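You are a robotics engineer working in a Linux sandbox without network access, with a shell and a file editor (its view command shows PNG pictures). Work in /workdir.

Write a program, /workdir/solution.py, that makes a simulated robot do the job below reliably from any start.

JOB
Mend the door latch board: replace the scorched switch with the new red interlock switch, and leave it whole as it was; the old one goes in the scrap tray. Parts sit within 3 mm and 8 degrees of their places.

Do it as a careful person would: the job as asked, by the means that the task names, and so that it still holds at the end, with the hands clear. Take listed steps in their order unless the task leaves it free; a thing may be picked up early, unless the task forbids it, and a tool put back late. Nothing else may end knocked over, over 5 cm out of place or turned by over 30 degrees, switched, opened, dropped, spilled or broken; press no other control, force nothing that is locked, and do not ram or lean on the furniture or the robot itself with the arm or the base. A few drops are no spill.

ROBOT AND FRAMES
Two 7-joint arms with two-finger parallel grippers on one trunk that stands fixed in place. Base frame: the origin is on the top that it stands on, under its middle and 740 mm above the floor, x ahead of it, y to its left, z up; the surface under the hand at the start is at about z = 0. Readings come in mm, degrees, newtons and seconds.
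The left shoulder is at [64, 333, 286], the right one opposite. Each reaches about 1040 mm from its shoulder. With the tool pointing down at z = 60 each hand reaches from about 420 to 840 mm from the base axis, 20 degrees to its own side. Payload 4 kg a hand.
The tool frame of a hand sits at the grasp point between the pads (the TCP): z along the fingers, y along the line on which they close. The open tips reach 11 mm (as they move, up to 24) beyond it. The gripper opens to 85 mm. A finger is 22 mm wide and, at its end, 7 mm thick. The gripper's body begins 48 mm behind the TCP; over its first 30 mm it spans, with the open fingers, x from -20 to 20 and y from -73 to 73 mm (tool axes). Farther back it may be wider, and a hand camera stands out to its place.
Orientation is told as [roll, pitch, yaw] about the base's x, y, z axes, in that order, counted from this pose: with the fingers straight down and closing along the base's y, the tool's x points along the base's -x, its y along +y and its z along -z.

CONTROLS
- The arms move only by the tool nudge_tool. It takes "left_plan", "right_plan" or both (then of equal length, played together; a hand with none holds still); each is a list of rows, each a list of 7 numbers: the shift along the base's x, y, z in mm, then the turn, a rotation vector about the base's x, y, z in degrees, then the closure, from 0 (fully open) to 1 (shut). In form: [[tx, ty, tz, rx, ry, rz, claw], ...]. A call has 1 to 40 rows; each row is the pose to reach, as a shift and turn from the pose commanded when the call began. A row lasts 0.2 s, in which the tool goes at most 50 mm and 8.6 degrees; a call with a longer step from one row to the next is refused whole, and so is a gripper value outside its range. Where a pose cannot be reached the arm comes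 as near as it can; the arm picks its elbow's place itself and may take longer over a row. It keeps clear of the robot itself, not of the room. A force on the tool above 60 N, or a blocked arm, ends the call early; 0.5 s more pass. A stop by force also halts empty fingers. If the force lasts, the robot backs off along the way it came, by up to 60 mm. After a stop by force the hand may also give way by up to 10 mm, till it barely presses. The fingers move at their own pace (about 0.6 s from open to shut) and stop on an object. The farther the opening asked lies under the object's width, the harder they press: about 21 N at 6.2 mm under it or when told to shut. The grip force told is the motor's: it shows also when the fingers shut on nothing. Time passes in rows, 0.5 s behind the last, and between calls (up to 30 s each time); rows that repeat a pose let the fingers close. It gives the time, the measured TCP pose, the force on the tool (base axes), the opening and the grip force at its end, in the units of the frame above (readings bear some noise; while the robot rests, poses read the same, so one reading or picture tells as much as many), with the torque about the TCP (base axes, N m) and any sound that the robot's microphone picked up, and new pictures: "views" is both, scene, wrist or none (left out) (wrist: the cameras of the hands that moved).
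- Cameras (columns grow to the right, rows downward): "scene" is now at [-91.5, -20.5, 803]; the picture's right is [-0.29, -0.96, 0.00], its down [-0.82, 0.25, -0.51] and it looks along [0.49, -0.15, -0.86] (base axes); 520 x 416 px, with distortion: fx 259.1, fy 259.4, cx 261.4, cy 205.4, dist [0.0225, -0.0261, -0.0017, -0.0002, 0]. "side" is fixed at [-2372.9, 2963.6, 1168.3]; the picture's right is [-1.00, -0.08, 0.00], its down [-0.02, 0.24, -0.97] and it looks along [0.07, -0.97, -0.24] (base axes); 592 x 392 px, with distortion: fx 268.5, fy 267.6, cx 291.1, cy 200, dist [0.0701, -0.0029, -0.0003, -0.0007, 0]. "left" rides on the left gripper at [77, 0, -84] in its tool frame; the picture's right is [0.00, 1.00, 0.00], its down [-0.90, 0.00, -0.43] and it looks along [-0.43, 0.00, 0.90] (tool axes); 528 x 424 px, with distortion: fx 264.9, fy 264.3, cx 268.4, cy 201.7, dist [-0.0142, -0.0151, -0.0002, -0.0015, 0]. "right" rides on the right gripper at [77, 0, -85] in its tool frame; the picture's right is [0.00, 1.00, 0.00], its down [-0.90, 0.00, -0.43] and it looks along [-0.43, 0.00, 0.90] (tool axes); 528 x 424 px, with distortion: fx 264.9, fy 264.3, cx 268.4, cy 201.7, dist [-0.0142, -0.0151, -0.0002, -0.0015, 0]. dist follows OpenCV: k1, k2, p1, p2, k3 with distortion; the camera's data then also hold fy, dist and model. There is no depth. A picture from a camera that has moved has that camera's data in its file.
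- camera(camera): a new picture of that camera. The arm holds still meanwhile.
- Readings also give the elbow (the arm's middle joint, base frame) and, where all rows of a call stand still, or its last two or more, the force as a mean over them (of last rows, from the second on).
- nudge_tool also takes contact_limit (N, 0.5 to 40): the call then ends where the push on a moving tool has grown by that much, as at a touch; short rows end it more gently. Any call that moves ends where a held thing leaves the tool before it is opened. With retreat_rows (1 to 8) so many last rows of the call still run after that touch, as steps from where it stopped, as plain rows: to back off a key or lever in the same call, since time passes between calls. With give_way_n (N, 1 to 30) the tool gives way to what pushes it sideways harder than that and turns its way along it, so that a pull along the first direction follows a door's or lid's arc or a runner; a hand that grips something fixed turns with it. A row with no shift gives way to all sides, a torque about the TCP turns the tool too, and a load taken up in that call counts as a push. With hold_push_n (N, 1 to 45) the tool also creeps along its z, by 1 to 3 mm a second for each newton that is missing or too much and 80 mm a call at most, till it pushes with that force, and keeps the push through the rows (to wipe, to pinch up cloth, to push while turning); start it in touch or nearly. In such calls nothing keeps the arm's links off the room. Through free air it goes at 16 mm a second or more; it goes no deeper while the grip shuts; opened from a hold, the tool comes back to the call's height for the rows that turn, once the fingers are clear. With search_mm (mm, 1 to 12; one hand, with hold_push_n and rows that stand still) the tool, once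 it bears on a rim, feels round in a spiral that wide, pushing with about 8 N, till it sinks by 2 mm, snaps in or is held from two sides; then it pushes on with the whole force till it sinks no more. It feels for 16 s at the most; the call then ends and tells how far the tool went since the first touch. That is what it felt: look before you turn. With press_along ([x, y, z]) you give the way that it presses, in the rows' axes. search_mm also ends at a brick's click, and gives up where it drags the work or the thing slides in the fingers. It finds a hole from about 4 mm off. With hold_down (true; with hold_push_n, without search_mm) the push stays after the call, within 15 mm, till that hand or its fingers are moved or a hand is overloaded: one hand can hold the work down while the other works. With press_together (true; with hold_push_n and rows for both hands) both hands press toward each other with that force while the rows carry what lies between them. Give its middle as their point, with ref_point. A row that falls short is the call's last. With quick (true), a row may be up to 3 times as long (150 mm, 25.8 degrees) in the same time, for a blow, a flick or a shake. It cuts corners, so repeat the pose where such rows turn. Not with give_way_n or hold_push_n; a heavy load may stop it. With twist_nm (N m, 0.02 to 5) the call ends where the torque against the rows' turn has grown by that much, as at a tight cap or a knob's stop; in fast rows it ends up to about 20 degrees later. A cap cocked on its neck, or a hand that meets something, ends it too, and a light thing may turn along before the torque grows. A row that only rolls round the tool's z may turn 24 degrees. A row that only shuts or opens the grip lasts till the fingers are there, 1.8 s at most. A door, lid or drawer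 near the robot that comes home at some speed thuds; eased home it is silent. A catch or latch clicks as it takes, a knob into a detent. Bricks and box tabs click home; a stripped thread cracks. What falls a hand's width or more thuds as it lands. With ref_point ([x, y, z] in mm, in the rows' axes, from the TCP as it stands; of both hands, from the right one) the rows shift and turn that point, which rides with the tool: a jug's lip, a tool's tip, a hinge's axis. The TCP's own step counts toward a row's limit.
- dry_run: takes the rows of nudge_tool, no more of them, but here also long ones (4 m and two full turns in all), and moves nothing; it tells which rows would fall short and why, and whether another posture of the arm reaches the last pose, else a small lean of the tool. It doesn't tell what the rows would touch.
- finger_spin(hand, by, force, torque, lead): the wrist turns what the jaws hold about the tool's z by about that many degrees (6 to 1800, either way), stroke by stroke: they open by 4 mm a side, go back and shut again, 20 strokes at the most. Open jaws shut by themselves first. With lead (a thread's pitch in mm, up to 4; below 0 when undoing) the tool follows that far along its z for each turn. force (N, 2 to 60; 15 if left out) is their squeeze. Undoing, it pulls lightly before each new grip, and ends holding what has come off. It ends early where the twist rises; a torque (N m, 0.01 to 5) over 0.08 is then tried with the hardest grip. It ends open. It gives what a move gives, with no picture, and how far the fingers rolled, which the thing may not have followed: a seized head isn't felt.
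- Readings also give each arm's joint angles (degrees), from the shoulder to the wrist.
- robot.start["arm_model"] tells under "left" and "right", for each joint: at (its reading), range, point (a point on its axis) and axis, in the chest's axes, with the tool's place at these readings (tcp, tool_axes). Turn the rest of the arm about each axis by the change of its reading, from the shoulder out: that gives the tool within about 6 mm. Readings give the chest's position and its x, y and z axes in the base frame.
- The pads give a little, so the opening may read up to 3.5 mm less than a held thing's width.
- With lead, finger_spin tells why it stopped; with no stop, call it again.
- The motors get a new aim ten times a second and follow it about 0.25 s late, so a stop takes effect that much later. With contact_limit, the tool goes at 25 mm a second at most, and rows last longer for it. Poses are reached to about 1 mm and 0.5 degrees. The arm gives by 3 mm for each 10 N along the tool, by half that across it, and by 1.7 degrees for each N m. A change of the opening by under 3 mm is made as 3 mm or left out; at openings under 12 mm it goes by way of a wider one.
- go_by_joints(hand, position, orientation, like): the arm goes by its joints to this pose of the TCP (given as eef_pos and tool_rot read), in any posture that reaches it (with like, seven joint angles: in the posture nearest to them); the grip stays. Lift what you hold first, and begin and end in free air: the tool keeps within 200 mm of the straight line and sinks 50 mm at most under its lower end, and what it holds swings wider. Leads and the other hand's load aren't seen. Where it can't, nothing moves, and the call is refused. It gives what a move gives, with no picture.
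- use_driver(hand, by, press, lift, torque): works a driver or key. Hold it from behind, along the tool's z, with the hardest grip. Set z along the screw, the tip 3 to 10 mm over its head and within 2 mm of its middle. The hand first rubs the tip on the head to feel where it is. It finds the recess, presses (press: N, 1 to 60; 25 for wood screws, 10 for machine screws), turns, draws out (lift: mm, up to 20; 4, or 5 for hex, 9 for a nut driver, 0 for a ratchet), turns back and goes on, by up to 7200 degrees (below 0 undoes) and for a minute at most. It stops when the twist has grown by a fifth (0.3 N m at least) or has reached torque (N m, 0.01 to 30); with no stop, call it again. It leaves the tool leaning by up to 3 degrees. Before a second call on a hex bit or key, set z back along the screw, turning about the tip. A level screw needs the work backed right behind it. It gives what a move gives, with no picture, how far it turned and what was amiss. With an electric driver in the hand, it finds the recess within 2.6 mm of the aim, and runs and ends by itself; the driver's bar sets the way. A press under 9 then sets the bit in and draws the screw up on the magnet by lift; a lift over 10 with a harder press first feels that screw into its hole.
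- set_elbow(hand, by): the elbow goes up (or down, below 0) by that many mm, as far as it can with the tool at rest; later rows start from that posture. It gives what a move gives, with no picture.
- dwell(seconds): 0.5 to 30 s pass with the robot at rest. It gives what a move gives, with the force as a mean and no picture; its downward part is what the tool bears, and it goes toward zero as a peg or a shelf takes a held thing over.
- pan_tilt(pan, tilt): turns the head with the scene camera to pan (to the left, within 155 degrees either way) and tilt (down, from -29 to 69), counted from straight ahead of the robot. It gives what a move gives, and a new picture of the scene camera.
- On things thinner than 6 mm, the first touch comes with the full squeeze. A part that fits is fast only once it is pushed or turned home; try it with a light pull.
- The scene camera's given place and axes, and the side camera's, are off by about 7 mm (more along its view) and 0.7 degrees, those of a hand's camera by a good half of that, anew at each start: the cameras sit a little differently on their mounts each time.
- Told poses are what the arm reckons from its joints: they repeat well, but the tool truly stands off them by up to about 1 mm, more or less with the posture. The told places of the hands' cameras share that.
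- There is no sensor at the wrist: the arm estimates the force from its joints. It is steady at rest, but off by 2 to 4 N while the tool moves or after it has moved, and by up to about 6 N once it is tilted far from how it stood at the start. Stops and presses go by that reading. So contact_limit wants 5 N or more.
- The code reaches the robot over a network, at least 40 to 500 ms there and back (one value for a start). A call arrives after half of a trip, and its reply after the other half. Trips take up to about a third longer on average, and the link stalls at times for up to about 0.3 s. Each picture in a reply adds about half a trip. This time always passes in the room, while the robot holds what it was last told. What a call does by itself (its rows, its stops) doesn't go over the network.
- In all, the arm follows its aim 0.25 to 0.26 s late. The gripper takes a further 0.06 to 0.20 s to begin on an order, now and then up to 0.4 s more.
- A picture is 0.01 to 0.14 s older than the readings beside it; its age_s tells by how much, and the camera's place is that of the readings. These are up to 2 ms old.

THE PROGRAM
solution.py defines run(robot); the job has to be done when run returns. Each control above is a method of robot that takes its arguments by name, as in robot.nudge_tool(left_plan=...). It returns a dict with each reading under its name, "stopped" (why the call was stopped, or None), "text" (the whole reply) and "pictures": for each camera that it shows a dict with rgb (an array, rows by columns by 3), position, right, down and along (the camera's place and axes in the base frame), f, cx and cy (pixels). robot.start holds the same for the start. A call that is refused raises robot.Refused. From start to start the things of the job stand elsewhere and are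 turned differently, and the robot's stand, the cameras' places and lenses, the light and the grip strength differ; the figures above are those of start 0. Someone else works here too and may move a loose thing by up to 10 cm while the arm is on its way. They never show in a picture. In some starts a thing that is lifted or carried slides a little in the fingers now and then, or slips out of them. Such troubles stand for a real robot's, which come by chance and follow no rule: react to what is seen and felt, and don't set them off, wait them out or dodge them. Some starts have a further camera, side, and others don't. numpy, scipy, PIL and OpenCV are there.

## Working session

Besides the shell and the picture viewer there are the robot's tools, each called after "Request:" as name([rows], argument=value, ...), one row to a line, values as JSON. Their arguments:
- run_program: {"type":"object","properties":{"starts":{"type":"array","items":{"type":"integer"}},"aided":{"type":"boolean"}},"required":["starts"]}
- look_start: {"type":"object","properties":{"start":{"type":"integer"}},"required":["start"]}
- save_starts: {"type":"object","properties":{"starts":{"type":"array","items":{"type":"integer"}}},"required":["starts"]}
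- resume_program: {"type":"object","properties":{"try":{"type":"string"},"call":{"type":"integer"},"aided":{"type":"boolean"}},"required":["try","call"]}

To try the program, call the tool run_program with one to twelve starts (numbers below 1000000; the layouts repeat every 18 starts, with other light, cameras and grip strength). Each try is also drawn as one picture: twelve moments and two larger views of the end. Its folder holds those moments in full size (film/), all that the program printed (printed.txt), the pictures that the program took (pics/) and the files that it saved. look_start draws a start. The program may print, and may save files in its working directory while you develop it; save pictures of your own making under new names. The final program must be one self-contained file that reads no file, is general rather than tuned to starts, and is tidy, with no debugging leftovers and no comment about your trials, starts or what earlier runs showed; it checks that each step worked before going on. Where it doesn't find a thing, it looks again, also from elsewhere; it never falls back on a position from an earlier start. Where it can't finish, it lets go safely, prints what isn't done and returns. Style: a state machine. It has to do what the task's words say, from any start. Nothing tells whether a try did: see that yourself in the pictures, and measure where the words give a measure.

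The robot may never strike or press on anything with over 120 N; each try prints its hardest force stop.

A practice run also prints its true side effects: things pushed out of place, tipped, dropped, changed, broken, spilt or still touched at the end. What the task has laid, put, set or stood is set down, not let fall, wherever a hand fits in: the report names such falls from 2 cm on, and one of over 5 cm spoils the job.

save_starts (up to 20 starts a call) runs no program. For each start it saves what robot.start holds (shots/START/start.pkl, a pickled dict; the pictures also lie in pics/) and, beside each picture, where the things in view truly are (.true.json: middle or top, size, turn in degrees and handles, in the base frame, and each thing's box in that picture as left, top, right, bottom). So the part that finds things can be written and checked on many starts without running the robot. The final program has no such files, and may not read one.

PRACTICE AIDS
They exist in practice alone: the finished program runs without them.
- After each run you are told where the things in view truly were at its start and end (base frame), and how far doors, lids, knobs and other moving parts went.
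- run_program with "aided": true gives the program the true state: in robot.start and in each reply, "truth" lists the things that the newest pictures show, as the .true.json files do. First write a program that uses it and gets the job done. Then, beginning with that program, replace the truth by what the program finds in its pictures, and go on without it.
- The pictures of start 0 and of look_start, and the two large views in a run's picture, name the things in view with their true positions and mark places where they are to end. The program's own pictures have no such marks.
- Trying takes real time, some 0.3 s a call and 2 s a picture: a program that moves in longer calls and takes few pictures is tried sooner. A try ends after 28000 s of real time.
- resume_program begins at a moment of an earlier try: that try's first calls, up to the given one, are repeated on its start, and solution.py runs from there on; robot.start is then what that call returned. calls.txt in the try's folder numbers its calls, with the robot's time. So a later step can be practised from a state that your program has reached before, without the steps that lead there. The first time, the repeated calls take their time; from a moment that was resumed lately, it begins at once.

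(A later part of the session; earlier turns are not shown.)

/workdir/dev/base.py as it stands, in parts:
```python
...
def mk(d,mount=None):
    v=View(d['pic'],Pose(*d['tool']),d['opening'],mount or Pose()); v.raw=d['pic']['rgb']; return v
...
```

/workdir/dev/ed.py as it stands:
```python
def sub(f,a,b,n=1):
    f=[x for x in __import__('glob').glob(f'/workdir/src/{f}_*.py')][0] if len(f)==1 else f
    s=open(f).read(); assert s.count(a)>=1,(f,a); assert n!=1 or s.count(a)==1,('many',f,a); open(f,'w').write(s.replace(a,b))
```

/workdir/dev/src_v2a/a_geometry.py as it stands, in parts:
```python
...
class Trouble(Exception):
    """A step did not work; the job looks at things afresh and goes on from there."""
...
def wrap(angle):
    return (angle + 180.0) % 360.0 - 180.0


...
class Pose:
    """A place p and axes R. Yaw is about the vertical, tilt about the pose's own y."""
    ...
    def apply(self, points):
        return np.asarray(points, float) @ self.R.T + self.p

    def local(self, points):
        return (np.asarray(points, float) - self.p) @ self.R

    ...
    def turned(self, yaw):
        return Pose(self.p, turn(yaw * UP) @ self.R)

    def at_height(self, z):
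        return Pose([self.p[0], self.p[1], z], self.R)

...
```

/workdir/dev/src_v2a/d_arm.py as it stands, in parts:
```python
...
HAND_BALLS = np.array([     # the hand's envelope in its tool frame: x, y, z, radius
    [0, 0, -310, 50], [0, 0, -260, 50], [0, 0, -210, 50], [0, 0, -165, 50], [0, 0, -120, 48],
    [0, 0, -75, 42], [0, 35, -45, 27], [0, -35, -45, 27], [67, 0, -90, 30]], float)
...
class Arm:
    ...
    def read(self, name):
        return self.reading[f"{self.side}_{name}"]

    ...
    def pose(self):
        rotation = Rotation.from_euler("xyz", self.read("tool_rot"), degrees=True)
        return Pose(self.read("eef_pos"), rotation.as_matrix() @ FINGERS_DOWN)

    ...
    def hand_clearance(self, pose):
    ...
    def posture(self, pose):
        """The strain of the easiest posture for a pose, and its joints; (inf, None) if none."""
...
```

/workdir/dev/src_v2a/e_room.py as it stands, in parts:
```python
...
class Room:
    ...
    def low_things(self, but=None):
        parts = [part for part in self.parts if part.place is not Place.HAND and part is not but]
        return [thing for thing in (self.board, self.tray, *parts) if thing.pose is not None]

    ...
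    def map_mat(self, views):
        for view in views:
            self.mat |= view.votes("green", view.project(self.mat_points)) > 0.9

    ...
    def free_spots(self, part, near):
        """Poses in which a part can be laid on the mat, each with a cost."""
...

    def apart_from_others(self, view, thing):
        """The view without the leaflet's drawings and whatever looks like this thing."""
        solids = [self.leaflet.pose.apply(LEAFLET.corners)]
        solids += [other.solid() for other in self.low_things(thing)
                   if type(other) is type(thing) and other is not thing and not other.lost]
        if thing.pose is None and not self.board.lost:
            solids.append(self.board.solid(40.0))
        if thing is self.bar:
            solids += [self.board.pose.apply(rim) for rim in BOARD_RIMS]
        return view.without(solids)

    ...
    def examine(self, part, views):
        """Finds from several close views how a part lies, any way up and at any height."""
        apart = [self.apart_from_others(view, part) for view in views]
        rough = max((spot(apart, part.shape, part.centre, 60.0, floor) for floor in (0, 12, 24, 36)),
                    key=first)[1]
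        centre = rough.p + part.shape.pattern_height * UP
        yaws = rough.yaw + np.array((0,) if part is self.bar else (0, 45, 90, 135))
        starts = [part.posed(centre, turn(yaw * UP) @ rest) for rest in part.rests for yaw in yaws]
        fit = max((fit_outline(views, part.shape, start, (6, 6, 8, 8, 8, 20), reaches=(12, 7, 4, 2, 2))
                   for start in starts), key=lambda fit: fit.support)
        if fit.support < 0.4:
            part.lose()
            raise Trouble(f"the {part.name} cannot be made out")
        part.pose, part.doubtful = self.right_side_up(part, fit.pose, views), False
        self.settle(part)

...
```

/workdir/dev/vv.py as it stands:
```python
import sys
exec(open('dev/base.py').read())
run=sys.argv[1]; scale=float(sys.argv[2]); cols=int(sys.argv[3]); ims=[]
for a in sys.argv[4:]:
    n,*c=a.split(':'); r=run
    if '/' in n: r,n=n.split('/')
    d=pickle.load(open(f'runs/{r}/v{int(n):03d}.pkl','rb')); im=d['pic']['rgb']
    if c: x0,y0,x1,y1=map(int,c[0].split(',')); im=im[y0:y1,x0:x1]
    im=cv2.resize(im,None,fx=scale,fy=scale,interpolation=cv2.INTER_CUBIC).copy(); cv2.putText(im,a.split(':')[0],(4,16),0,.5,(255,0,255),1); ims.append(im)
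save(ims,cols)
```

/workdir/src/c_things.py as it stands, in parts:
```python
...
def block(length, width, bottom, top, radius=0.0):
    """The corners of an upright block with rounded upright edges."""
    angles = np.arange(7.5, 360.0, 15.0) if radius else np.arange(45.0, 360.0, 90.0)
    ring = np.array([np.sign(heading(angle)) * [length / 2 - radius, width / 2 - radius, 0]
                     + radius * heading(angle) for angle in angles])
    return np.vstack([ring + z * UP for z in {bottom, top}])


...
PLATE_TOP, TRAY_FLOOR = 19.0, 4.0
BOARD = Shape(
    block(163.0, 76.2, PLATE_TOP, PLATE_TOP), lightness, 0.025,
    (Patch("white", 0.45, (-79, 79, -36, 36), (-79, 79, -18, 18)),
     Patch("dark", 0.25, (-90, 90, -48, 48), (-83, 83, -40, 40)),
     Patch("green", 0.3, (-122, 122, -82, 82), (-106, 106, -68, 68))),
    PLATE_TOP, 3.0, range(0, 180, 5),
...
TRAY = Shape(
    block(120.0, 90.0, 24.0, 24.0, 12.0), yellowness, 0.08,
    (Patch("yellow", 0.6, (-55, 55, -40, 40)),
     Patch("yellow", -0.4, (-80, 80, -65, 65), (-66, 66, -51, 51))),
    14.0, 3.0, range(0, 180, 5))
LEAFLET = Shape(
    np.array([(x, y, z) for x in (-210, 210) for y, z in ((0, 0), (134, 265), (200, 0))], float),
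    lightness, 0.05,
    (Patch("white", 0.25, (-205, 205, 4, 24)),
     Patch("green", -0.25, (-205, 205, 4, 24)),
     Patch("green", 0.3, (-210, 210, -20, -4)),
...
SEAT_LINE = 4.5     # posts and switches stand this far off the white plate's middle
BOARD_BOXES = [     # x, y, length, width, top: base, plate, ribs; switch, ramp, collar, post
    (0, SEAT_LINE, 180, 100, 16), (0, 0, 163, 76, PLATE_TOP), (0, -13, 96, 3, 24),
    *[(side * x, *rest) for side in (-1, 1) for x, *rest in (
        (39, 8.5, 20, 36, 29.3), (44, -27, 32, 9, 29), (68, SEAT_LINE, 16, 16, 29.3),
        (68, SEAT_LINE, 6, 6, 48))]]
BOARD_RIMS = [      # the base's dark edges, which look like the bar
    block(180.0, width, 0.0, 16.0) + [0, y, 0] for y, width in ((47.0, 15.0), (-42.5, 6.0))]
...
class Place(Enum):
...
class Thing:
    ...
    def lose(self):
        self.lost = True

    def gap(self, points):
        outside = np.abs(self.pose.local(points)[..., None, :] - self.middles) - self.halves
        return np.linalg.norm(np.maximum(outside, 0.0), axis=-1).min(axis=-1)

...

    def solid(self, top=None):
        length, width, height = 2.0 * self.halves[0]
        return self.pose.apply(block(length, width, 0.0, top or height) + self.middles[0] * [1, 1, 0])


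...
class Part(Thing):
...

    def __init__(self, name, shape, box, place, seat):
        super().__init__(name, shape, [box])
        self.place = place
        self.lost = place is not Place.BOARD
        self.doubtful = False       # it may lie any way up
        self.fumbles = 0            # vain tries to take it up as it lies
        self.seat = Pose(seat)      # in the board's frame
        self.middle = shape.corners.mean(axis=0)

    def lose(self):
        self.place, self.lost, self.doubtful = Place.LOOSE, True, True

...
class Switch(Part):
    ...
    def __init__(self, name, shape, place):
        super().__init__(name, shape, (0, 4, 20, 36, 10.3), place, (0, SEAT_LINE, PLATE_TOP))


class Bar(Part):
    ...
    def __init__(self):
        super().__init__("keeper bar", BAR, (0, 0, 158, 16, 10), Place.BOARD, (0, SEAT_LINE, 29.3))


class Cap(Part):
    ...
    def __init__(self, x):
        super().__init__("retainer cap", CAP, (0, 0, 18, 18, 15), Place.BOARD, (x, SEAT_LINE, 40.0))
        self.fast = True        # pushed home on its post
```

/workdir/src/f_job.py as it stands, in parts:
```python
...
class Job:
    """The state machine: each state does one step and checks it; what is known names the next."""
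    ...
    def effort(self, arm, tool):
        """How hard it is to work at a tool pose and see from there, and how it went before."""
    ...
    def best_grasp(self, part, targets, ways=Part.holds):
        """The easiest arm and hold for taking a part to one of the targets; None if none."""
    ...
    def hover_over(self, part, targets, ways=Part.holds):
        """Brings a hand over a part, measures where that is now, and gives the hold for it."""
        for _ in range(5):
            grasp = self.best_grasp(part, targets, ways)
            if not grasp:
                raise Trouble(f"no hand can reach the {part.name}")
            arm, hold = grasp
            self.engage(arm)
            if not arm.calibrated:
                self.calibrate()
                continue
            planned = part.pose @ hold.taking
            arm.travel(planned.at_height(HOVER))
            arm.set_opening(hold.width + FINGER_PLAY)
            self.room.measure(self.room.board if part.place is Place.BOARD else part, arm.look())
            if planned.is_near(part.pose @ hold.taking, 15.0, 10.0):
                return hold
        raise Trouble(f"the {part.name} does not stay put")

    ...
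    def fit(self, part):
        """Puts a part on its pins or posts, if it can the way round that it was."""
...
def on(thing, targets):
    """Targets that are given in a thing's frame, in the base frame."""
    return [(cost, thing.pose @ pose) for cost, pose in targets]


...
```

View /workdir/runs/032_start3/film/11_712s.png

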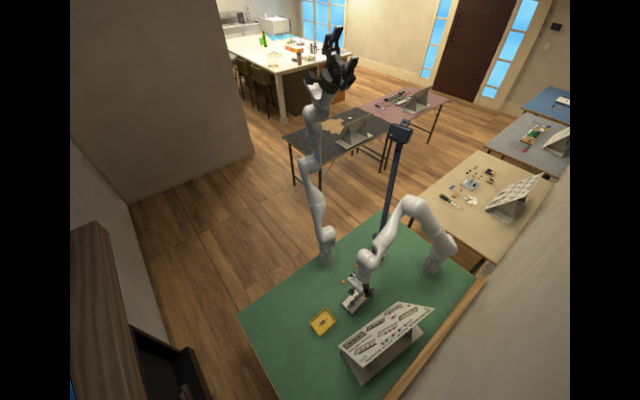

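```bash
cd /workdir; ls shots | head -30 | tr '\n' ' '; cat > dev/off.py <<'EOF'
# offline job at a view: job_at(run, n, start, places)
exec(open('dev/base.py').read())
class FakeRobot:
    class Refused(Exception): pass
    def __init__(s,n): s.start=pickle.load(open(f'shots/{n}/start.pkl','rb'))
def job_at(run,n,start,places):
    J=Job(FakeRobot(start)); room=J.room
    d=pickle.load(open(f'runs/{run}/v{n:03d}.pkl','rb'))
    th=[room.leaflet,room.board,room.tray,*room.parts]
    for i,t in enumerate(th):
        k=t.name+str(i)
        if k in d['things']: t.pose=Pose(*d['things'][k]); t.lost=False
    for p,pl in zip(room.parts,places.split()): p.place=Place[pl]
    for k in range(1,5):
        dd=pickle.load(open(f'runs/{run}/v{k:03d}.pkl','rb')); room.map_mat([mk(dd)])
    return J,d
EOF
cat > /tmp/t.py <<'EOF'
exec(open('dev/off.py').read())
J,d=job_at('032_start3',96,3,'LOOSE LOOSE BOARD BOARD TRAY')
room=J.room
for p in room.parts: print(p.name,p.centre,p.pose.R[2],p.pose.yaw)
print([(x['name'],x['centre']) for x in d['truth']])
for cap in room.caps:
    holds=cap.holds(lambda pts: room.gap(pts,but=cap)); print(len(holds))
    seats=[(2.5*bool(y),cap.seat.turned(y)) for y in cap.turns]
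    print(J.best_grasp(cap,on(room.board,seats)))
    for arm in J.arms:
        print(arm.side,sorted(round(J.effort(arm,cap.pose@h.taking),1) for c,h in holds)[:10])
EOF
python3 /tmp/t.py
```

```text
0 1 10 11 12 13 14 15 16 17 2 3 4 5 6 7 8 9 retainer cap [ 205.41 -214.17    7.5 ] [-0. -0.  1.] -173.84690812431808
retainer cap [ 205.25 -214.24    7.5 ] [ 0. -0.  1.] -51.66421863402234
keeper bar [ 301.64 -130.78   34.3 ] [0. 0. 1.] -41.04410071798925
red interlock switch [ 301.64 -130.78   24.15] [0. 0. 1.] -41.04410071798925
scorched switch [ 441.19 -317.69    9.15] [0. 0. 1.] 50.0Traceback (most recent call last):
  File "/tmp/t.py", line 5, in <module>
    print([(x['name'],x['centre']) for x in d['truth']])
                      ~^^^^^^^^^^
KeyError: 'centre'
```

```bash
cd /workdir; sed -n 205,231p runs/032_start3/log.txt | cut -c1-170; python3 dev/ex.py 032_start3 46
```

```text
  #151 nudge l n=4 d=[0. 0. 6.] {'contact_limit': 35.0} -> [ 332.2 -111.6   59.1] [-0.5 24.  67.6] F=[-0.6 -0.5 -1.3] o=17.6 el=601  
  #152 nudge l n=5 d=[ 0.   0.  41.4]  -> [ 332.4 -111.4  100.9] [ 0.1 23.9 67.9] F=[-0.7 -1.3 -0.3] o=17.6 el=623  
  #153 nudge l n=4 d=[-118.4  -15.3   -0.7]  -> [ 214.7 -127.   100.8] [-0.3  0.  64.9] F=[-0.4  0.4  0.4] o=17.6 el=619  
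  #154 nudge l n=1 d=[ -0.2  -0.  -15.2]  -> [ 213.7 -127.    84.9] [-0.2  0.1 64.9] F=[-0.8 -0.4 -0.3] o=17.6 el=613  
   DROP retainer cap [ 213.7 -127.    84.9] y64.9 t0.1
  #155 nudge l n=4 d=[0. 0. 0.]  -> [ 213.8 -126.8   84.9] [-0.2  0.  64.9] F=[-0.8 -0.3 -0.3] o=25.6 el=613  
  #156 nudge l n=4 d=[0. 0. 0.]  -> [ 213.8 -126.8   84.9] [-0.2  0.  64.9] F=[-0.8 -0.4 -0.2] o=0.0 el=613  
!! the retainer cap slipped out of the fingers
== recover t=303.0 cpu=36
  #157 nudge l n=4 d=[0. 0. 0.]  -> [ 213.8 -126.8   84.9] [-0.2  0.  64.9] F=[-0.8 -0.3 -0.2] o=20.0 el=613  
  #158 nudge l n=2 d=[ 0.   0.  15.1]  -> [ 213.8 -126.4  100.2] [-0.3  0.1 64.9] F=[-0.4  0.4  0.1] o=20.0 el=620  
== search t=306.1 cpu=36
  #159 nudge l n=13 d=[  1.9   2.7 129.9]  -> [ 215.2 -124.3  229.8] [  0.3  -0.2 -26.3] F=[-1.   0.3 -1. ] o=20.0 el=661  
  look v042 left [ 215.2 -124.3  229.8] y-26.3 t-0.2
    spot ['CAP'] 0.98 [ 178.22 -181.01    0.  ] y0.0 t-0.0
== examine t=309.3 cpu=36
  #161 nudge l n=4 d=[0. 0. 0.]  -> [ 215.3 -124.5  229.4] [  0.3  -0.2 -26.1] F=[-1.1  0.4 -1. ] o=85.2 el=660  
  #162 nudge l n=5 d=[ -75.4  -33.  -147.8]  -> [ 139.8 -157.7   81.7] [  0.2   0.1 -31.7] F=[-0.4 -0.4 -0.6] o=85.2 el=609  
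  look v043 left [ 139.8 -157.7   81.7] y-31.7 t0.1
  #164 nudge l n=16 d=[ 36.7 -68.6   0.1]  -> [ 176.7 -225.8   82. ] [ 0.2 -0.2 88.1] F=[-0.2 -1.1 -0.1] o=85.2 el=558  
  look v044 left [ 176.7 -225.8   82. ] y88.1 t-0.2
  #166 nudge l n=8 d=[39.7 21.1  0. ]  -> [ 216.5 -204.7   82. ] [  0.2   0.  147.9] F=[-0.1 -0.2  1. ] o=85.2 el=545  
  #167 go_by l n=1 d=[0 0 0]  -> [ 216.8 -204.9   82.3] [ -0.3   0.1 148.2] F=[-0.1  0.1  0.5] o=85.2 el=577  
  look v045 left [ 216.8 -204.9   82.3] y148.2 t0.1
  #169 nudge l n=12 d=[-14.7  62.1  -0.3]  -> [ 202.  -142.6   82.1] [   0.2   -0.3 -122.1] F=[-1.2 -0.7  0.6] o=85.2 el=604  
  look v046 left [ 202.  -142.6   82.1] y-122.1 t-0.3
    EXAM v046 retainer cap c=[ 205.3 -214.2    7.5] up=[ 0. -0.  1.] LOOSE sup=0.86 truth c=[205.0, -214.0, 8.0] tilt=0 err=0.6
46 retainer cap [ 205.25 -214.24    7.5 ] [ 0. -0.  1.] [([205.0, -214.0, 8.0], 0), ([92.0, -131.0, 9.0], 90)]
```

View /workdir/view/a.png

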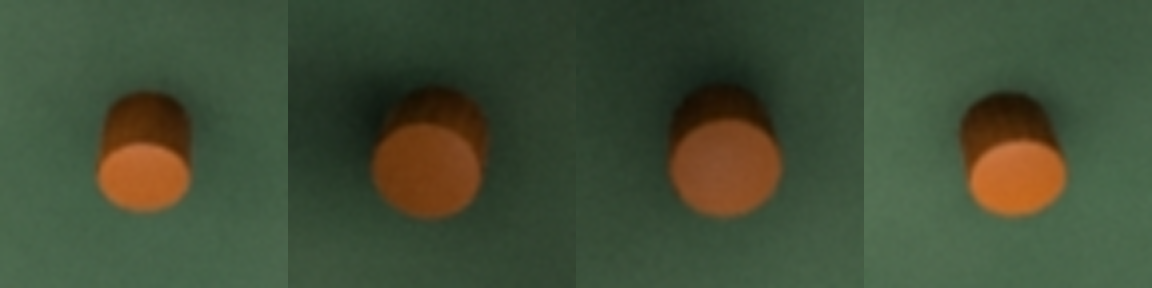

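```bash
cd /workdir; grep -n "DROP\|EXAM\|!!\|DRAG" runs/032_start13/log.txt | cut -c1-190 | head -70; grep -n "fit BOARD" runs/032_start13/log.txt | tail -1
```

```text
55:   DROP retainer cap [ -3.4 202.7  85.1] y-3.2 t0.1
58:!! the retainer cap slipped out of the fingers
77:    EXAM v015 retainer cap c=[ -4.1 202.9  47.3] up=[-0.02  0.06  1.  ] LOOSE sup=0.75 truth c=[-4.0, 202.0, 47.0] tilt=0 err=0.9
109:    EXAM v023 retainer cap c=[165.2 161.5   7.5] up=[ 0. -0.  1.] LOOSE sup=0.85 truth c=[164.0, 161.0, 8.0] tilt=0 err=1.4
124:   DROP retainer cap [ 22.1 190.1  85.2] y172.0 t0.0
127:!! the retainer cap slipped out of the fingers
146:    EXAM v030 retainer cap c=[ 28.2 195.8  29.1] up=[-0.08  1.    0.01] LOOSE sup=0.58 truth c=[28.0, 196.0, 28.0] tilt=90 err=1.2
158:!! the retainer cap had to be moved first
176:    EXAM v036 retainer cap c=[ 26.7 199.2  28.6] up=[ 0.01 -1.    0.01] LOOSE sup=0.56 truth c=[27.0, 200.0, 28.0] tilt=90 err=1.1
188:!! the retainer cap had to be moved first
206:    EXAM v042 retainer cap c=[ 28.2 198.7  28.9] up=[-0.13  0.99  0.01] LOOSE sup=0.60 truth c=[28.0, 199.0, 28.0] tilt=90 err=1.0
218:!! the retainer cap had to be moved first
236:    EXAM v048 retainer cap c=[ 26.8 201.   28.9] up=[ 0.09 -1.   -0.01] LOOSE sup=0.59 truth c=[27.0, 201.0, 28.0] tilt=90 err=0.9
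248:!! the retainer cap had to be moved first
267:    EXAM v054 retainer cap c=[ 27.  200.8  29. ] up=[-0.01  1.   -0.  ] LOOSE sup=0.57 truth c=[27.0, 201.0, 28.0] tilt=90 err=1.0
271:!! the right arm cannot go to [  9. 218. 100.]
278:!! the right arm cannot go to [  9. 218. 100.]
291:!! the retainer cap had to be moved first
307:!! the right arm cannot go to [ 84. 209.  82.]
312:    EXAM v060 retainer cap c=[ 36.1 191.1  28.6] up=[ 0.01 -1.   -0.01] LOOSE sup=0.60 truth c=[36.0, 191.0, 28.0] tilt=90 err=0.6
323:!! the retainer cap had to be moved first
342:    EXAM v066 retainer cap c=[ 27.9 198.4  29. ] up=[-0.09  1.   -0.01] LOOSE sup=0.61 truth c=[28.0, 199.0, 28.0] tilt=90 err=1.2
349:!! the left hand finds no clear way
355:!! the left hand finds no clear way
371:!! the retainer cap had to be moved first
393:    EXAM v076 retainer cap c=[ 27.3 200.7  29. ] up=[ 0.1  -0.99 -0.03] LOOSE sup=0.51 truth c=[27.0, 201.0, 28.0] tilt=90 err=1.1
411:!! the retainer cap had to be moved first
434:    EXAM v082 retainer cap c=[ 28.3 200.2  28.9] up=[ 0.02  1.   -0.01] LOOSE sup=0.56 truth c=[29.0, 201.0, 28.0] tilt=90 err=1.4
450:!! the retainer cap had to be moved first
472:    EXAM v088 retainer cap c=[ 28.5 202.1  28.8] up=[-0.19  0.98 -0.06] LOOSE sup=0.56 truth c=[29.0, 202.0, 28.0] tilt=90 err=0.9
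483:!! the retainer cap had to be moved first
361:    fit BOARD [ 24.09 160.51   0.  ] y-49.2 t-0.0 d=[2.21 2.98 0.  ] dy=0.85 sup=0.93 mount [-3.56  0.25 -4.42] [-0.16 -0.33 -0.3 ]
```

```bash
cd /workdir; python3 dev/ex.py 032_start13 30 54; sed -n 146,160p runs/032_start13/log.txt | cut -c1-200; cat > /tmp/t.py <<'EOF'
exec(open('dev/off.py').read())
J,d=job_at('032_start13',31,13,'LOOSE BOARD BOARD LOOSE BOARD')
room=J.room
for p in room.parts: print(p.name,p.centre,p.pose.R[2],p.pose.yaw,room.board.pose.local(p.centre))
print(room.board.pose.p, room.board.pose.yaw, J.arms[0].linkage.shoulder)
EOF
python3 /tmp/t.py
```

```text
30 retainer cap [ 28.19 195.83  29.15] [-0.08  1.    0.01] [([164.0, 161.0, 8.0], 0), ([28.0, 196.0, 28.0], 90)]
54 retainer cap [ 26.96 200.84  28.98] [-0.01  1.   -0.  ] [([164.0, 161.0, 8.0], 0), ([27.0, 201.0, 28.0], 90)]
    EXAM v030 retainer cap c=[ 28.2 195.8  29.1] up=[-0.08  1.    0.01] LOOSE sup=0.58 truth c=[28.0, 196.0, 28.0] tilt=90 err=1.2
== set_right t=198.5 cpu=23
  #103 nudge r n=20 d=[ 32.9 -67.   18. ]  -> [ 29.   98.6 100.2] [ -0.3 -24.1 -95.7] F=[ 1.5 -2.3 -0.4] o=85.3 el=568  
  #104 nudge r n=20 d=[22.5 69.8 -0.1]  -> [ 50.5 168.7  99.8] [  0. -24. 120.] F=[ 0.4 -1.4 -2. ] o=85.3 el=645  
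  #105 nudge r n=4 d=[0. 0. 0.]  -> [ 50.5 168.7  99.8] [ -0.1 -24.  120.1] F=[ 0.2 -1.4 -2. ] o=9.6 el=645  
  look v031 right [ 50.5 168.7  99.8] y120.1 t-24.0
    fit CAP [ 34.78 200.14  29.1 ] y-137.3 t85.9 d=[ 0.98 -0.67  0.  ] dy=-2.97 sup=0.62
  #107 nudge r n=4 d=[0. 0. 0.]  -> [ 50.5 168.7  99.8] [ -0.1 -24.  120.1] F=[ 0.3 -1.4 -1.9] o=0.0 el=645  
  #108 nudge r n=1 d=[-0.5 -1.6  0. ]  -> [ 50.4 166.3  99.6] [  0. -24. 117.] F=[ 0.5 -0.1 -2.2] o=0.0 el=647  
  #109 nudge r n=15 d=[ -0.1   0.2 -42.3] {'contact_limit': 7.0} -> [ 50.1 167.4  57.5] [ -0.1 -24.  117. ] F=[ 1.3 -2.2 -0.2] o=0.0 el=622  
  #110 nudge r n=17 d=[-15.   29.4   0. ] {'contact_limit': 7.0} -> [ 35.6 196.   59.9] [ -0.1 -24.  117.1] F=[ 1.3 -5.2  3.8] o=0.0 el=616  
  #111 nudge r n=5 d=[ 0.   0.  42.5]  -> [ 35.1 196.7 100.1] [ -0.1 -24.  117. ] F=[ 0.3 -2.5 -0.7] o=0.0 el=637  
!! the retainer cap had to be moved first
== recover t=227.1 cpu=25
  #112 nudge r n=4 d=[0. 0. 0.]  -> [ 35.2 196.6 100.1] [ -0.1 -24.  117. ] F=[ 0.4 -2.6 -0.7] o=20.0 el=637  
retainer cap [165.18 161.54   7.5 ] [ 0. -0.  1.] 1.3705757887051817 [ 91.24 106.59   7.5 ]
retainer cap [ 28.19 195.83  29.15] [-0.08  1.    0.01] -134.35281729586112 [-24.48  25.65  29.15]
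keeper bar [ 28.28 163.48  34.3 ] [0. 0. 1.] -49.026276228236206 [ 0.   4.5 34.3]
red interlock switch [186.79 350.69   5.15] [0. 0. 1.] -30.000000000000007 [-37.41 246.93   5.15]
scorched switch [ 28.28 163.48  24.15] [0. 0. 1.] -49.026276228236206 [ 0.    4.5  24.15]
[ 24.88 160.53   0.  ] -49.026276228236206 [ 60.13 330.08 285.5 ]
```

View /workdir/view/a.png

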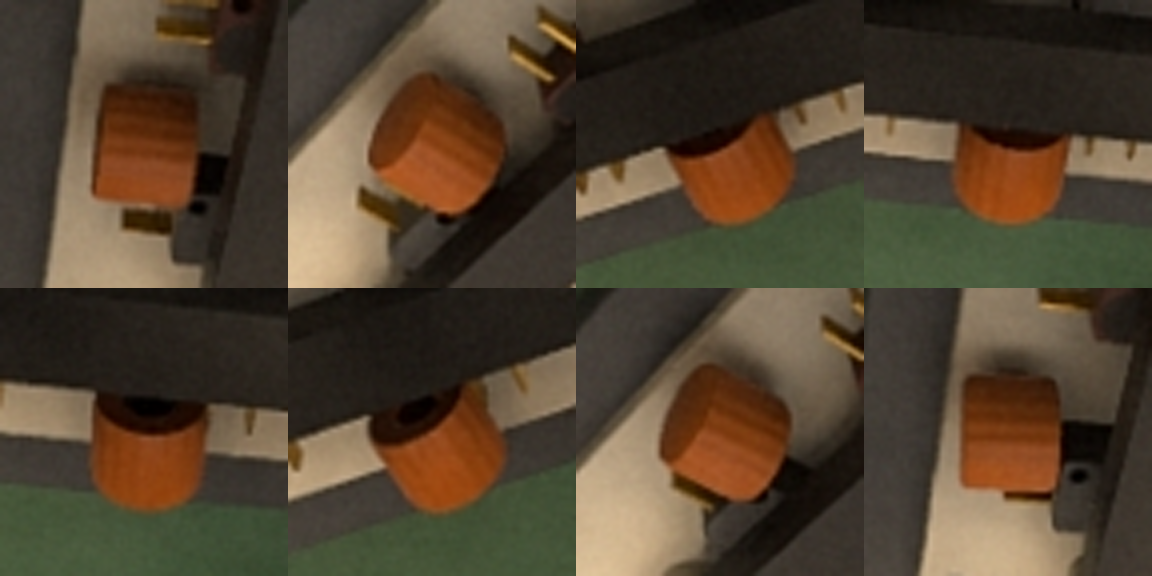

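```bash
cd /workdir; cat dev/ed.py; cat > /tmp/e.py <<'EOF'
exec(open('dev/ed.py').read())
sub('c','''BOARD_BOXES = [     # x, y, length, width, top: base, plate, ribs; switch, ramp, collar, post
    (0, SEAT_LINE, 180, 100, 16), (0, 0, 163, 76, PLATE_TOP), (0, -13, 96, 3, 24),
    *[(side * x, *rest) for side in (-1, 1) for x, *rest in (
        (39, 8.5, 20, 36, 29.3), (44, -27, 32, 9, 29), (68, SEAT_LINE, 16, 16, 29.3),
        (68, SEAT_LINE, 6, 6, 48))]]
''','''BOARD_BOXES = [     # x, y, length, width, top: base, plate, rib; switch, terminals, ramp, collar, post
    (0, SEAT_LINE, 180, 100, 16), (0, 0, 163, 76, PLATE_TOP), (0, -13, 96, 3, 24),
    *[(side * x, *rest) for side in (-1, 1) for x, *rest in (
        (39, SEAT_LINE, 20, 28, 29.3), (39, 22.5, 14, 8, 26.8), (44, -27, 32, 9, 29),
        (68, SEAT_LINE, 16, 16, 29.3), (68, SEAT_LINE, 6, 6, 48))]]
''')
sub('e','''        if fit.support < 0.4:
            part.lose()
''','''        taken = [other.gap(fit.pose.apply(part.middle)) < 0.01 for other in self.look_alikes(part)]
        if fit.support < 0.4 or any(taken):
            part.lose()
''')
sub('e','''    def apart_from_others(self, view, thing):
        """The view without the leaflet's drawings and whatever looks like this thing."""
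        solids = [self.leaflet.pose.apply(LEAFLET.corners)]
        solids += [other.solid() for other in self.low_things(thing)
                   if type(other) is type(thing) and other is not thing and not other.lost]
''','''    def look_alikes(self, thing):
        return [other for other in self.low_things(thing)
                if type(other) is type(thing) and other is not thing and not other.lost]

    def apart_from_others(self, view, thing):
        """The view without the leaflet's drawings and whatever looks like this thing."""
        solids = [self.leaflet.pose.apply(LEAFLET.corners)]
        solids += [other.solid() for other in self.look_alikes(thing)]
''')
sub('f','''            if not grasp:
                raise Trouble(f"no hand can reach the {part.name}")
''','''            if not grasp:
                if part.place is Place.LOOSE:
                    part.lose()
                raise Trouble(f"no hand can reach the {part.name}")
''')
EOF
python3 /tmp/e.py; cat > /tmp/t.py <<'EOF'
exec(open('dev/off.py').read())
J,d=job_at('032_start13',31,13,'LOOSE BOARD BOARD LOOSE BOARD')
room=J.room; cap=room.caps[1]; cap.place=Place.LOOSE
holds=cap.holds(lambda pts: room.gap(pts,but=cap)); print(len(holds),[round(c,1) for c,h in holds])
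print(J.best_grasp(cap,room.free_spots(cap,room.board.pose.p)))
EOF
python3 /tmp/t.py; python3 dev/ex.py 032_start3 46; python3 dev/vv.py 032_start13 3 2 27:180,60,400,260 28:150,60,370,260
```

```text
def sub(f,a,b,n=1):
    f=[x for x in __import__('glob').glob(f'/workdir/src/{f}_*.py')][0] if len(f)==1 else f
    s=open(f).read(); assert s.count(a)>=1,(f,a); assert n!=1 or s.count(a)==1,('many',f,a); open(f,'w').write(s.replace(a,b))
12 [np.float64(11.0), np.float64(13.5), np.float64(11.0), np.float64(13.5), np.float64(11.1), np.float64(13.6), np.float64(11.1), np.float64(13.6), np.float64(11.9), np.float64(14.4), np.float64(11.9), np.float64(14.4)]
None
the retainer cap cannot be made out
46 retainer cap [ 178.22 -181.01    7.5 ] [0. 0. 1.] [([205.0, -214.0, 8.0], 0), ([92.0, -131.0, 9.0], 90)]
```

View /workdir/view/a.png

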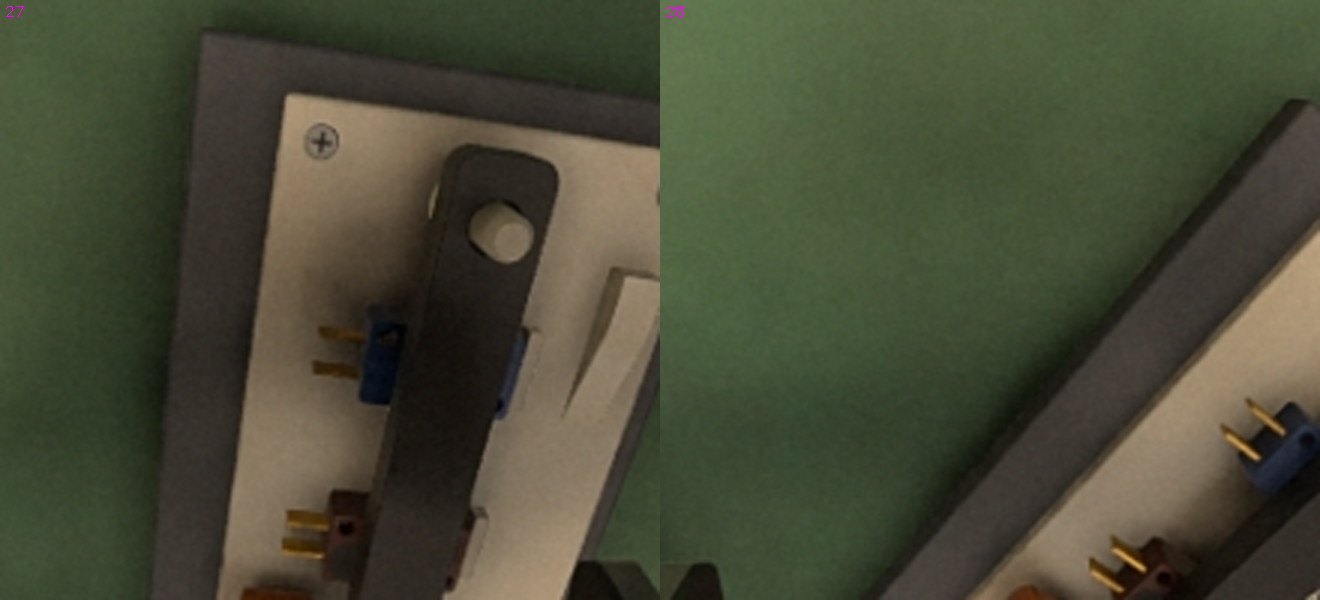

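```bash
cd /workdir; cat >> /tmp/t.py <<'EOF'
for c,h in holds:
    t=cap.pose@h.taking
    print(round(c,1),t.p,round(wrap(t.yaw)),round(t.tilt),[(round(a.hand_clearance(t)),round(a.posture(t)[0],1),round(a.posture(t.at_height(100))[0],1)) for a in J.arms], (room.gap(t.apply(HAND_BALLS[:, :3])) - HAND_BALLS[:, 3]).min())
EOF
python3 /tmp/t.py
```

```text
12 [np.float64(11.0), np.float64(13.5), np.float64(11.0), np.float64(13.5), np.float64(11.1), np.float64(13.6), np.float64(11.1), np.float64(13.6), np.float64(11.9), np.float64(14.4), np.float64(11.9), np.float64(14.4)]
None
11.0 [ 31.99 199.19  55.11] -138 -12 [(-9, inf, inf), (-9, inf, inf)] 33.676272287440185
13.5 [ 35.62 202.41  53.72] -138 -24 [(-28, inf, inf), (-28, inf, inf)] 38.44046098117798
11.0 [ 31.99 199.19  55.11] 42 12 [(-9, inf, inf), (-9, inf, inf)] 33.67627228744017
13.5 [ 35.62 202.41  53.72] 42 24 [(-28, inf, inf), (-28, inf, inf)] 38.44046098117795
11.1 [ 31.97 199.21  55.11] -138 -12 [(-9, inf, inf), (-9, inf, inf)] 33.61078948793723
13.6 [ 35.6  202.43  53.72] -138 -24 [(-29, inf, inf), (-29, inf, inf)] 38.440863435773025
11.1 [ 31.97 199.21  55.11] 42 12 [(-9, inf, inf), (-9, inf, inf)] 33.610789487937254
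13.6 [ 35.6  202.43  53.72] 42 24 [(-29, inf, inf), (-29, inf, inf)] 38.440863435773025
11.9 [ 32.   199.18  55.11] 41 12 [(-9, inf, inf), (-9, inf, inf)] 33.74525890355765
14.4 [ 35.64 202.38  53.72] 41 24 [(-28, inf, inf), (-28, inf, inf)] 38.43693935002612
11.9 [ 32.   199.18  55.11] -139 -12 [(-9, inf, inf), (-9, inf, inf)] 33.74525890355766
14.4 [ 35.64 202.38  53.72] -139 -24 [(-28, inf, inf), (-28, inf, inf)] 38.43693935002615
```

```bash
cd /workdir; cat > /tmp/e.py <<'EOF'
exec(open('dev/ed.py').read())
sub('c','''    def solid(self, top=None):
        length, width, height = 2.0 * self.halves[0]
        return self.pose.apply(block(length, width, 0.0, top or height) + self.middles[0] * [1, 1, 0])
''','''    def solid(self):
        length, width, height = 2.0 * self.halves.max(axis=0)
        return self.pose.apply(block(length, width, 0.0, height) + self.middles[0] * [1, 1, 0])
''')
sub('e','self.board.solid(40.0)','self.board.solid()')
sub('c','''    def __init__(self, name, shape, box, place, seat):
        super().__init__(name, shape, [box])
''','''    def __init__(self, name, shape, boxes, place, seat):
        super().__init__(name, shape, boxes)
''')
sub('c','''        super().__init__(name, shape, (0, 4, 20, 36, 10.3), place, (0, SEAT_LINE, PLATE_TOP))
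''','''        boxes = [(0, 4, 20, 36, 7.8), (0, 0, 20, 28, 10.3)]     # with and without the terminals
        super().__init__(name, shape, boxes, place, (0, SEAT_LINE, PLATE_TOP))
''')
sub('c','''(0, 0, 158, 16, 10), Place''','''[(0, 0, 158, 16, 10)], Place''')
sub('c','''(0, 0, 18, 18, 15), Place''','''[(0, 0, 18, 18, 15)], Place''')
EOF
python3 /tmp/e.py; python3 /tmp/t.py | head -8; cat dev/mc.py | head -40; time python3 dev/mc.py
```

```text
30 [np.float64(12.5), np.float64(17.0), np.float64(8.0), np.float64(21.5), np.float64(10.5), np.float64(12.5), np.float64(8.0), np.float64(17.0), np.float64(10.5), np.float64(21.5), np.float64(12.6), np.float64(17.1), np.float64(8.1), np.float64(21.6), np.float64(10.6), np.float64(12.6), np.float64(8.1), np.float64(17.1), np.float64(10.6), np.float64(21.6), np.float64(13.4), np.float64(8.9), np.float64(17.9), np.float64(11.4), np.float64(22.4), np.float64(13.4), np.float64(17.9), np.float64(8.9), np.float64(22.4), np.float64(11.4)]
(<__main__.Arm object at 0x7ff1bd52bd90>, Hold(taking=<__main__.Pose object at 0x7ff1bc99ed50>, putting=<__main__.Pose object at 0x7ff1bc99fd10>, width=18.0))
12.5 [ 32.68 199.81  52.53] -138 0 [(1, inf, inf), (1, inf, inf)] 28.226695058699768
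17.0 [ 28.88 196.44  55.11] -138 12 [(16, inf, inf), (16, np.float64(2.4), np.float64(2.5))] 25.279551233800838
8.0 [ 31.99 199.19  52.11] -138 -12 [(-10, inf, inf), (-10, inf, inf)] 31.170865956273353
21.5 [ 25.25 193.23  55.72] -138 24 [(36, np.float64(4.2), np.float64(3.6)), (36, np.float64(3.3), np.float64(3.6))] 22.16605600029139
10.5 [ 35.62 202.41  50.72] -138 -24 [(-29, inf, inf), (-29, inf, inf)] 35.89111578941852
12.5 [ 32.68 199.81  52.53] 42 0 [(27, inf, inf), (27, np.float64(1.3), np.float64(1.3))] 28.226695058699754
exec(open('dev/base.py').read())
rng=np.random.default_rng(1)
def scene(bar_on):
    room=Room(); room.board.pose=Pose([300,0,0]); room.board.lost=False
    room.tray.pose=Pose([300,-300,0])
    for p in room.parts: p.pose=None
    if bar_on:
        for p in (room.bar,room.new): p.pose=room.board.pose@p.seat; p.place=Place.BOARD
    return room
for label,bar_on,get in (('switch',False,lambda r:r.old),('cap',True,lambda r:r.caps[0]),('cap nobar',False,lambda r:r.caps[0])):
    room=scene(bar_on); part=get(room); part.place=Place.LOOSE
    n=bad=0; where=[]; T=[]
    while n<300:
        rest=part.rests[rng.integers(len(part.rests))] if rng.random()<.5 else np.eye(3)
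        c=np.array([300+rng.uniform(-110,110),rng.uniform(-70,70),0])
        part.pose=part.posed(c,turn(rng.uniform(0,360)*UP)@rest)
        onb=abs(c[0]-300)<90 and abs(c[1]-4.5)<50
        part.pose=part.pose.shifted(((19 if onb else 0)+.05-part.corners[:,2].min())*UP)
        pts=part.corners; pts=np.vstack([pts[:,None]*(1-t)+pts[None]*t for t in (.25,.5)]).reshape(-1,3)
        if room.gap(pts,but=part).min()<0.01: continue
        n+=1
        t0=time.time(); h=part.holds(lambda p: room.gap(p,but=part),False); T.append(time.time()-t0)
        if not h: bad+=1; where.append((*(c[:2]-[300,0]).round(),len(part.pushes(lambda p: room.gap(p,but=part)))))
    print(label,bad,n,max(T),[tuple(w) for w in where[:14]])
p=Pose.of_tool([0,0,50],30,12); print([p.apply([x,0,TIP_REACH])[2] for x in (-11,11)])
switch 63 300 0.046080827713012695 [(np.float64(99.0), np.float64(-50.0), 614), (np.float64(-17.0), np.float64(13.0), 484), (np.float64(-26.0), np.float64(32.0), 618), (np.float64(-67.0), np.float64(69.0), 588), (np.float64(76.0), np.float64(-53.0), 274), (np.float64(-109.0), np.float64(-19.0), 668), (np.float64(-100.0), np.float64(-60.0), 826), (np.float64(69.0), np.float64(67.0), 484), (np.float64(98.0), np.float64(65.0), 916), (np.float64(89.0), np.float64(-56.0), 522), (np.float64(55.0), np.float64(-58.0), 480), (np.float64(-14.0), np.float64(14.0), 488), (np.float64(-58.0), np.float64(-65.0), 658), (np.float64(1.0), np.float64(-65.0), 642)]
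cap 4 300 0.2860887050628662 [(np.float64(14.0), np.float64(-55.0), 280), (np.float64(-72.0), np.float64(-14.0), 256), (np.float64(-61.0), np.float64(67.0), 540), (np.float64(64.0), np.float64(-14.0), 116)]
cap nobar 2 300 0.19805145263671875 [(np.float64(60.0), np.float64(-13.0), 150), (np.float64(-68.0), np.float64(64.0), 304)]
[np.float64(23.84616994309979), np.float64(28.420227141090496)]
real	2m9.157s
user	2m7.010s
sys	0m1.301s
```

```bash
cd /workdir; ./build.sh drag; cat build.sh; cat dev/scn_drop.py | head -30
```

```text
1897 solution.py
#!/bin/bash
cd /workdir; cat src/[a-z]_*.py > solution.py
[ "$1" = final ] || cat dev/debug.py >> solution.py
[ -f dev/scn_$1.py ] && cat dev/scn_$1.py >> solution.py
python3 -m py_compile solution.py && wc -l solution.py


# ---- practice scenario: the load is let fall at random moments of the real job
_rows = Arm.run_rows
_DROPS = [3]; _RNG = [None]
def _dropping(arm, poses, **options):
    if _RNG[0] is None: _RNG[0] = np.random.default_rng(int(abs(arm.pose.p[0]) * 1000 + abs(arm.pose.p[1]) * 77))
    rng = _RNG[0]
    if arm.load and not options and _DROPS[0] and arm.opening < 40 and len(poses) > 1 and poses[0] is not poses[1] and rng.random() < 0.11:
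        _DROPS[0] -= 1
        k = rng.integers(len(poses))
        _rows(arm, poses[:k + 1])
        part = arm.load; arm.load = None
        _log("   DROP", part.name, _ps(arm.pose))
        arm.claw = 1 - (arm.opening + 8) / FULL_OPENING
        rest = poses[k + 1:k + 4] if rng.random() < .7 else []
        _rows(arm, [arm.aim] * 2 + rest + [(rest or [arm.aim])[-1]] * 2)
        arm.load = part; arm.claw = 1.0
        return _rows(arm, [arm.aim] * 4)
    return _rows(arm, poses, **options)
Arm.run_rows = _dropping
```

Request:
run_program(starts=[3,13,8,11], aided=true)

```text
start 3: the program ran to its end; ended at 535 s after 307 calls; force stops 0; side effects: none; picture: runs/033_start3/film.png
truly, at the start (base frame, mm): latch board middle [301.0, -131.0, 24.0], turned -41.0 degrees; grey monitor switch middle [274.0, -103.0, 24.0], turned -41.0 degrees; blue sensing switch middle [335.0, -155.0, 24.0], turned -41.0 degrees; keeper bar middle [301.0, -131.0, 34.0], turned -41.0 degrees; retainer cap middle [352.0, -176.0, 47.0], turned -41.0 degrees; scorched switch middle [305.0, -129.0, 24.0], turned -41.0 degrees; scrap top [440.0, -317.0, 4.0], turned -45.0 degrees; leaflet middle [490.0, -5.0, 133.0], turned -53.0 degrees; scrap tray middle [440.0, -317.0, 12.0], turned -45.0 degrees
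truly, at the end (base frame, mm): latch board middle [301.0, -131.0, 24.0], turned -41.0 degrees; grey monitor switch middle [274.0, -103.0, 24.0], turned -41.0 degrees; red interlock switch middle [304.0, -129.0, 24.0], turned -41.0 degrees; blue sensing switch middle [335.0, -155.0, 24.0], turned -41.0 degrees; keeper bar middle [301.0, -132.0, 34.0], turned -41.0 degrees; retainer cap middle [249.0, -87.0, 47.0], turned -40.0 degrees; retainer cap middle [352.0, -176.0, 47.0], turned -40.0 degrees; scorched switch middle [444.0, -321.0, 9.0], turned -135.0 degrees; scrap top [440.0, -317.0, 4.0], turned -45.0 degrees; leaflet middle [490.0, -5.0, 133.0], turned -53.0 degrees; scrap tray middle [440.0, -317.0, 12.0], turned -45.0 degrees
SCRAP_OLD: the scorched switch slipped out of the fingers
SCRAP_OLD: the fingers did not get hold of the scorched switch
SCRAP_OLD: the scorched switch had to be moved first
FIT_BAR: the keeper bar slipped out of the fingers
The latch board is mended.

start 13: the program ran to its end; ended at 634 s after 292 calls; force stops 0; side effects: none; picture: runs/033_start13/film.png
truly, at the start (base frame, mm): latch board middle [28.0, 164.0, 24.0], turned -49.0 degrees; red interlock switch middle [187.0, 351.0, 5.0], turned -26.0 degrees; keeper bar middle [28.0, 164.0, 34.0], turned -49.0 degrees; retainer cap middle [-17.0, 215.0, 47.0], turned -49.0 degrees; retainer cap middle [72.0, 112.0, 47.0], turned -49.0 degrees; scrap top [238.0, 36.0, 4.0], turned -23.0 degrees; leaflet middle [487.0, 220.0, 133.0], turned -97.0 degrees; scrap tray middle [238.0, 36.0, 12.0], turned -23.0 degrees
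truly, at the end (base frame, mm): latch board middle [28.0, 164.0, 24.0], turned -49.0 degrees; grey monitor switch middle [6.0, 196.0, 24.0], turned -49.0 degrees; red interlock switch middle [32.0, 166.0, 24.0], turned -50.0 degrees; blue sensing switch middle [58.0, 135.0, 24.0], turned -49.0 degrees; keeper bar middle [27.0, 164.0, 34.0], turned -49.0 degrees; retainer cap middle [-17.0, 216.0, 47.0], turned -49.0 degrees; retainer cap middle [72.0, 112.0, 47.0], turned 44.0 degrees; scorched switch middle [245.0, 39.0, 9.0], turned -53.0 degrees; scrap top [238.0, 36.0, 4.0], turned -23.0 degrees; scrap tray middle [238.0, 36.0, 12.0], turned -23.0 degrees; leaflet middle [487.0, 220.0, 133.0], turned -97.0 degrees
REMOVE_CAP: the retainer cap slipped out of the fingers
FIT_SWITCH: the red interlock switch slipped out of the fingers
SET_RIGHT: the left hand finds no clear way
RECOVER: the left hand finds no clear way
RECOVER: the left hand finds no clear way
RECOVER: the left hand finds no clear way
RECOVER: the left hand finds no clear way
The latch board is mended.

start 8: the program ran to its end; ended at 762 s after 320 calls; force stops 0; side effects: none; picture: runs/033_start8/film.png
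truly, at the start (base frame, mm): latch board middle [230.0, -23.0, 24.0], turned -76.0 degrees; grey monitor switch middle [225.0, 16.0, 24.0], turned -76.0 degrees; red interlock switch middle [256.0, 206.0, 5.0], turned 81.0 degrees; blue sensing switch middle [243.0, -62.0, 24.0], turned -76.0 degrees; keeper bar middle [230.0, -23.0, 34.0], turned -76.0 degrees; retainer cap middle [214.0, 44.0, 47.0], turned -76.0 degrees; retainer cap middle [246.0, -89.0, 47.0], turned -76.0 degrees; scorched switch middle [234.0, -23.0, 24.0], turned -76.0 degrees; scrap top [287.0, -235.0, 4.0], turned -90.0 degrees; leaflet middle [523.0, 63.0, 133.0], turned -86.0 degrees; scrap tray middle [287.0, -235.0, 12.0], turned -90.0 degrees
truly, at the end (base frame, mm): latch board middle [230.0, -22.0, 24.0], turned -77.0 degrees; grey monitor switch middle [225.0, 16.0, 24.0], turned -77.0 degrees; red interlock switch middle [234.0, -23.0, 24.0], turned -77.0 degrees; blue sensing switch middle [243.0, -62.0, 24.0], turned -77.0 degrees; keeper bar middle [230.0, -22.0, 34.0], turned -76.0 degrees; retainer cap middle [214.0, 44.0, 47.0], turned 61.0 degrees; retainer cap middle [246.0, -89.0, 47.0], turned -16.0 degrees; scorched switch middle [290.0, -236.0, 9.0], turned -90.0 degrees; scrap top [287.0, -235.0, 4.0], turned -90.0 degrees; scrap tray middle [287.0, -235.0, 12.0], turned -90.0 degrees; leaflet middle [523.0, 63.0, 133.0], turned -86.0 degrees
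REMOVE_CAP: the retainer cap slipped out of the fingers
SET_RIGHT: the retainer cap slipped out of the fingers
SET_RIGHT: the retainer cap slipped out of the fingers
REMOVE_CAP: the retainer cap slipped out of the fingers
FIT_SWITCH: the red interlock switch slipped out of the fingers
The latch board is mended.

start 11: the program ran to its end; ended at 627 s after 302 calls; force stops 0; side effects: none; picture: runs/033_start11/film.png
truly, at the start (base frame, mm): latch board middle [280.0, 114.0, 24.0], turned -93.0 degrees; grey monitor switch middle [286.0, 152.0, 24.0], turned -93.0 degrees; red interlock switch middle [176.0, -156.0, 5.0], turned 117.0 degrees; blue sensing switch middle [283.0, 72.0, 24.0], turned -93.0 degrees; keeper bar middle [280.0, 114.0, 34.0], turned -93.0 degrees; retainer cap middle [284.0, 181.0, 47.0], turned -93.0 degrees; retainer cap middle [277.0, 46.0, 47.0], turned -93.0 degrees; scorched switch middle [285.0, 112.0, 24.0], turned -93.0 degrees; scrap top [287.0, -235.0, 4.0], turned -90.0 degrees; leaflet middle [571.0, -21.0, 133.0], turned -93.0 degrees; scrap tray middle [287.0, -235.0, 12.0], turned -90.0 degrees
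truly, at the end (base frame, mm): latch board middle [280.0, 113.0, 24.0], turned -93.0 degrees; grey monitor switch middle [286.0, 152.0, 24.0], turned -93.0 degrees; red interlock switch middle [285.0, 112.0, 24.0], turned -92.0 degrees; blue sensing switch middle [283.0, 72.0, 24.0], turned -93.0 degrees; keeper bar middle [280.0, 113.0, 34.0], turned -93.0 degrees; retainer cap middle [284.0, 181.0, 47.0], turned -29.0 degrees; retainer cap middle [277.0, 46.0, 47.0], turned -148.0 degrees; scorched switch middle [295.0, -236.0, 9.0], turned -90.0 degrees; scrap top [287.0, -235.0, 4.0], turned -90.0 degrees; leaflet middle [571.0, -21.0, 133.0], turned -93.0 degrees; scrap tray middle [287.0, -235.0, 12.0], turned -90.0 degrees
REMOVE_CAP: the retainer cap slipped out of the fingers
REMOVE_CAP: the retainer cap slipped out of the fingers
The latch board is mended.
```

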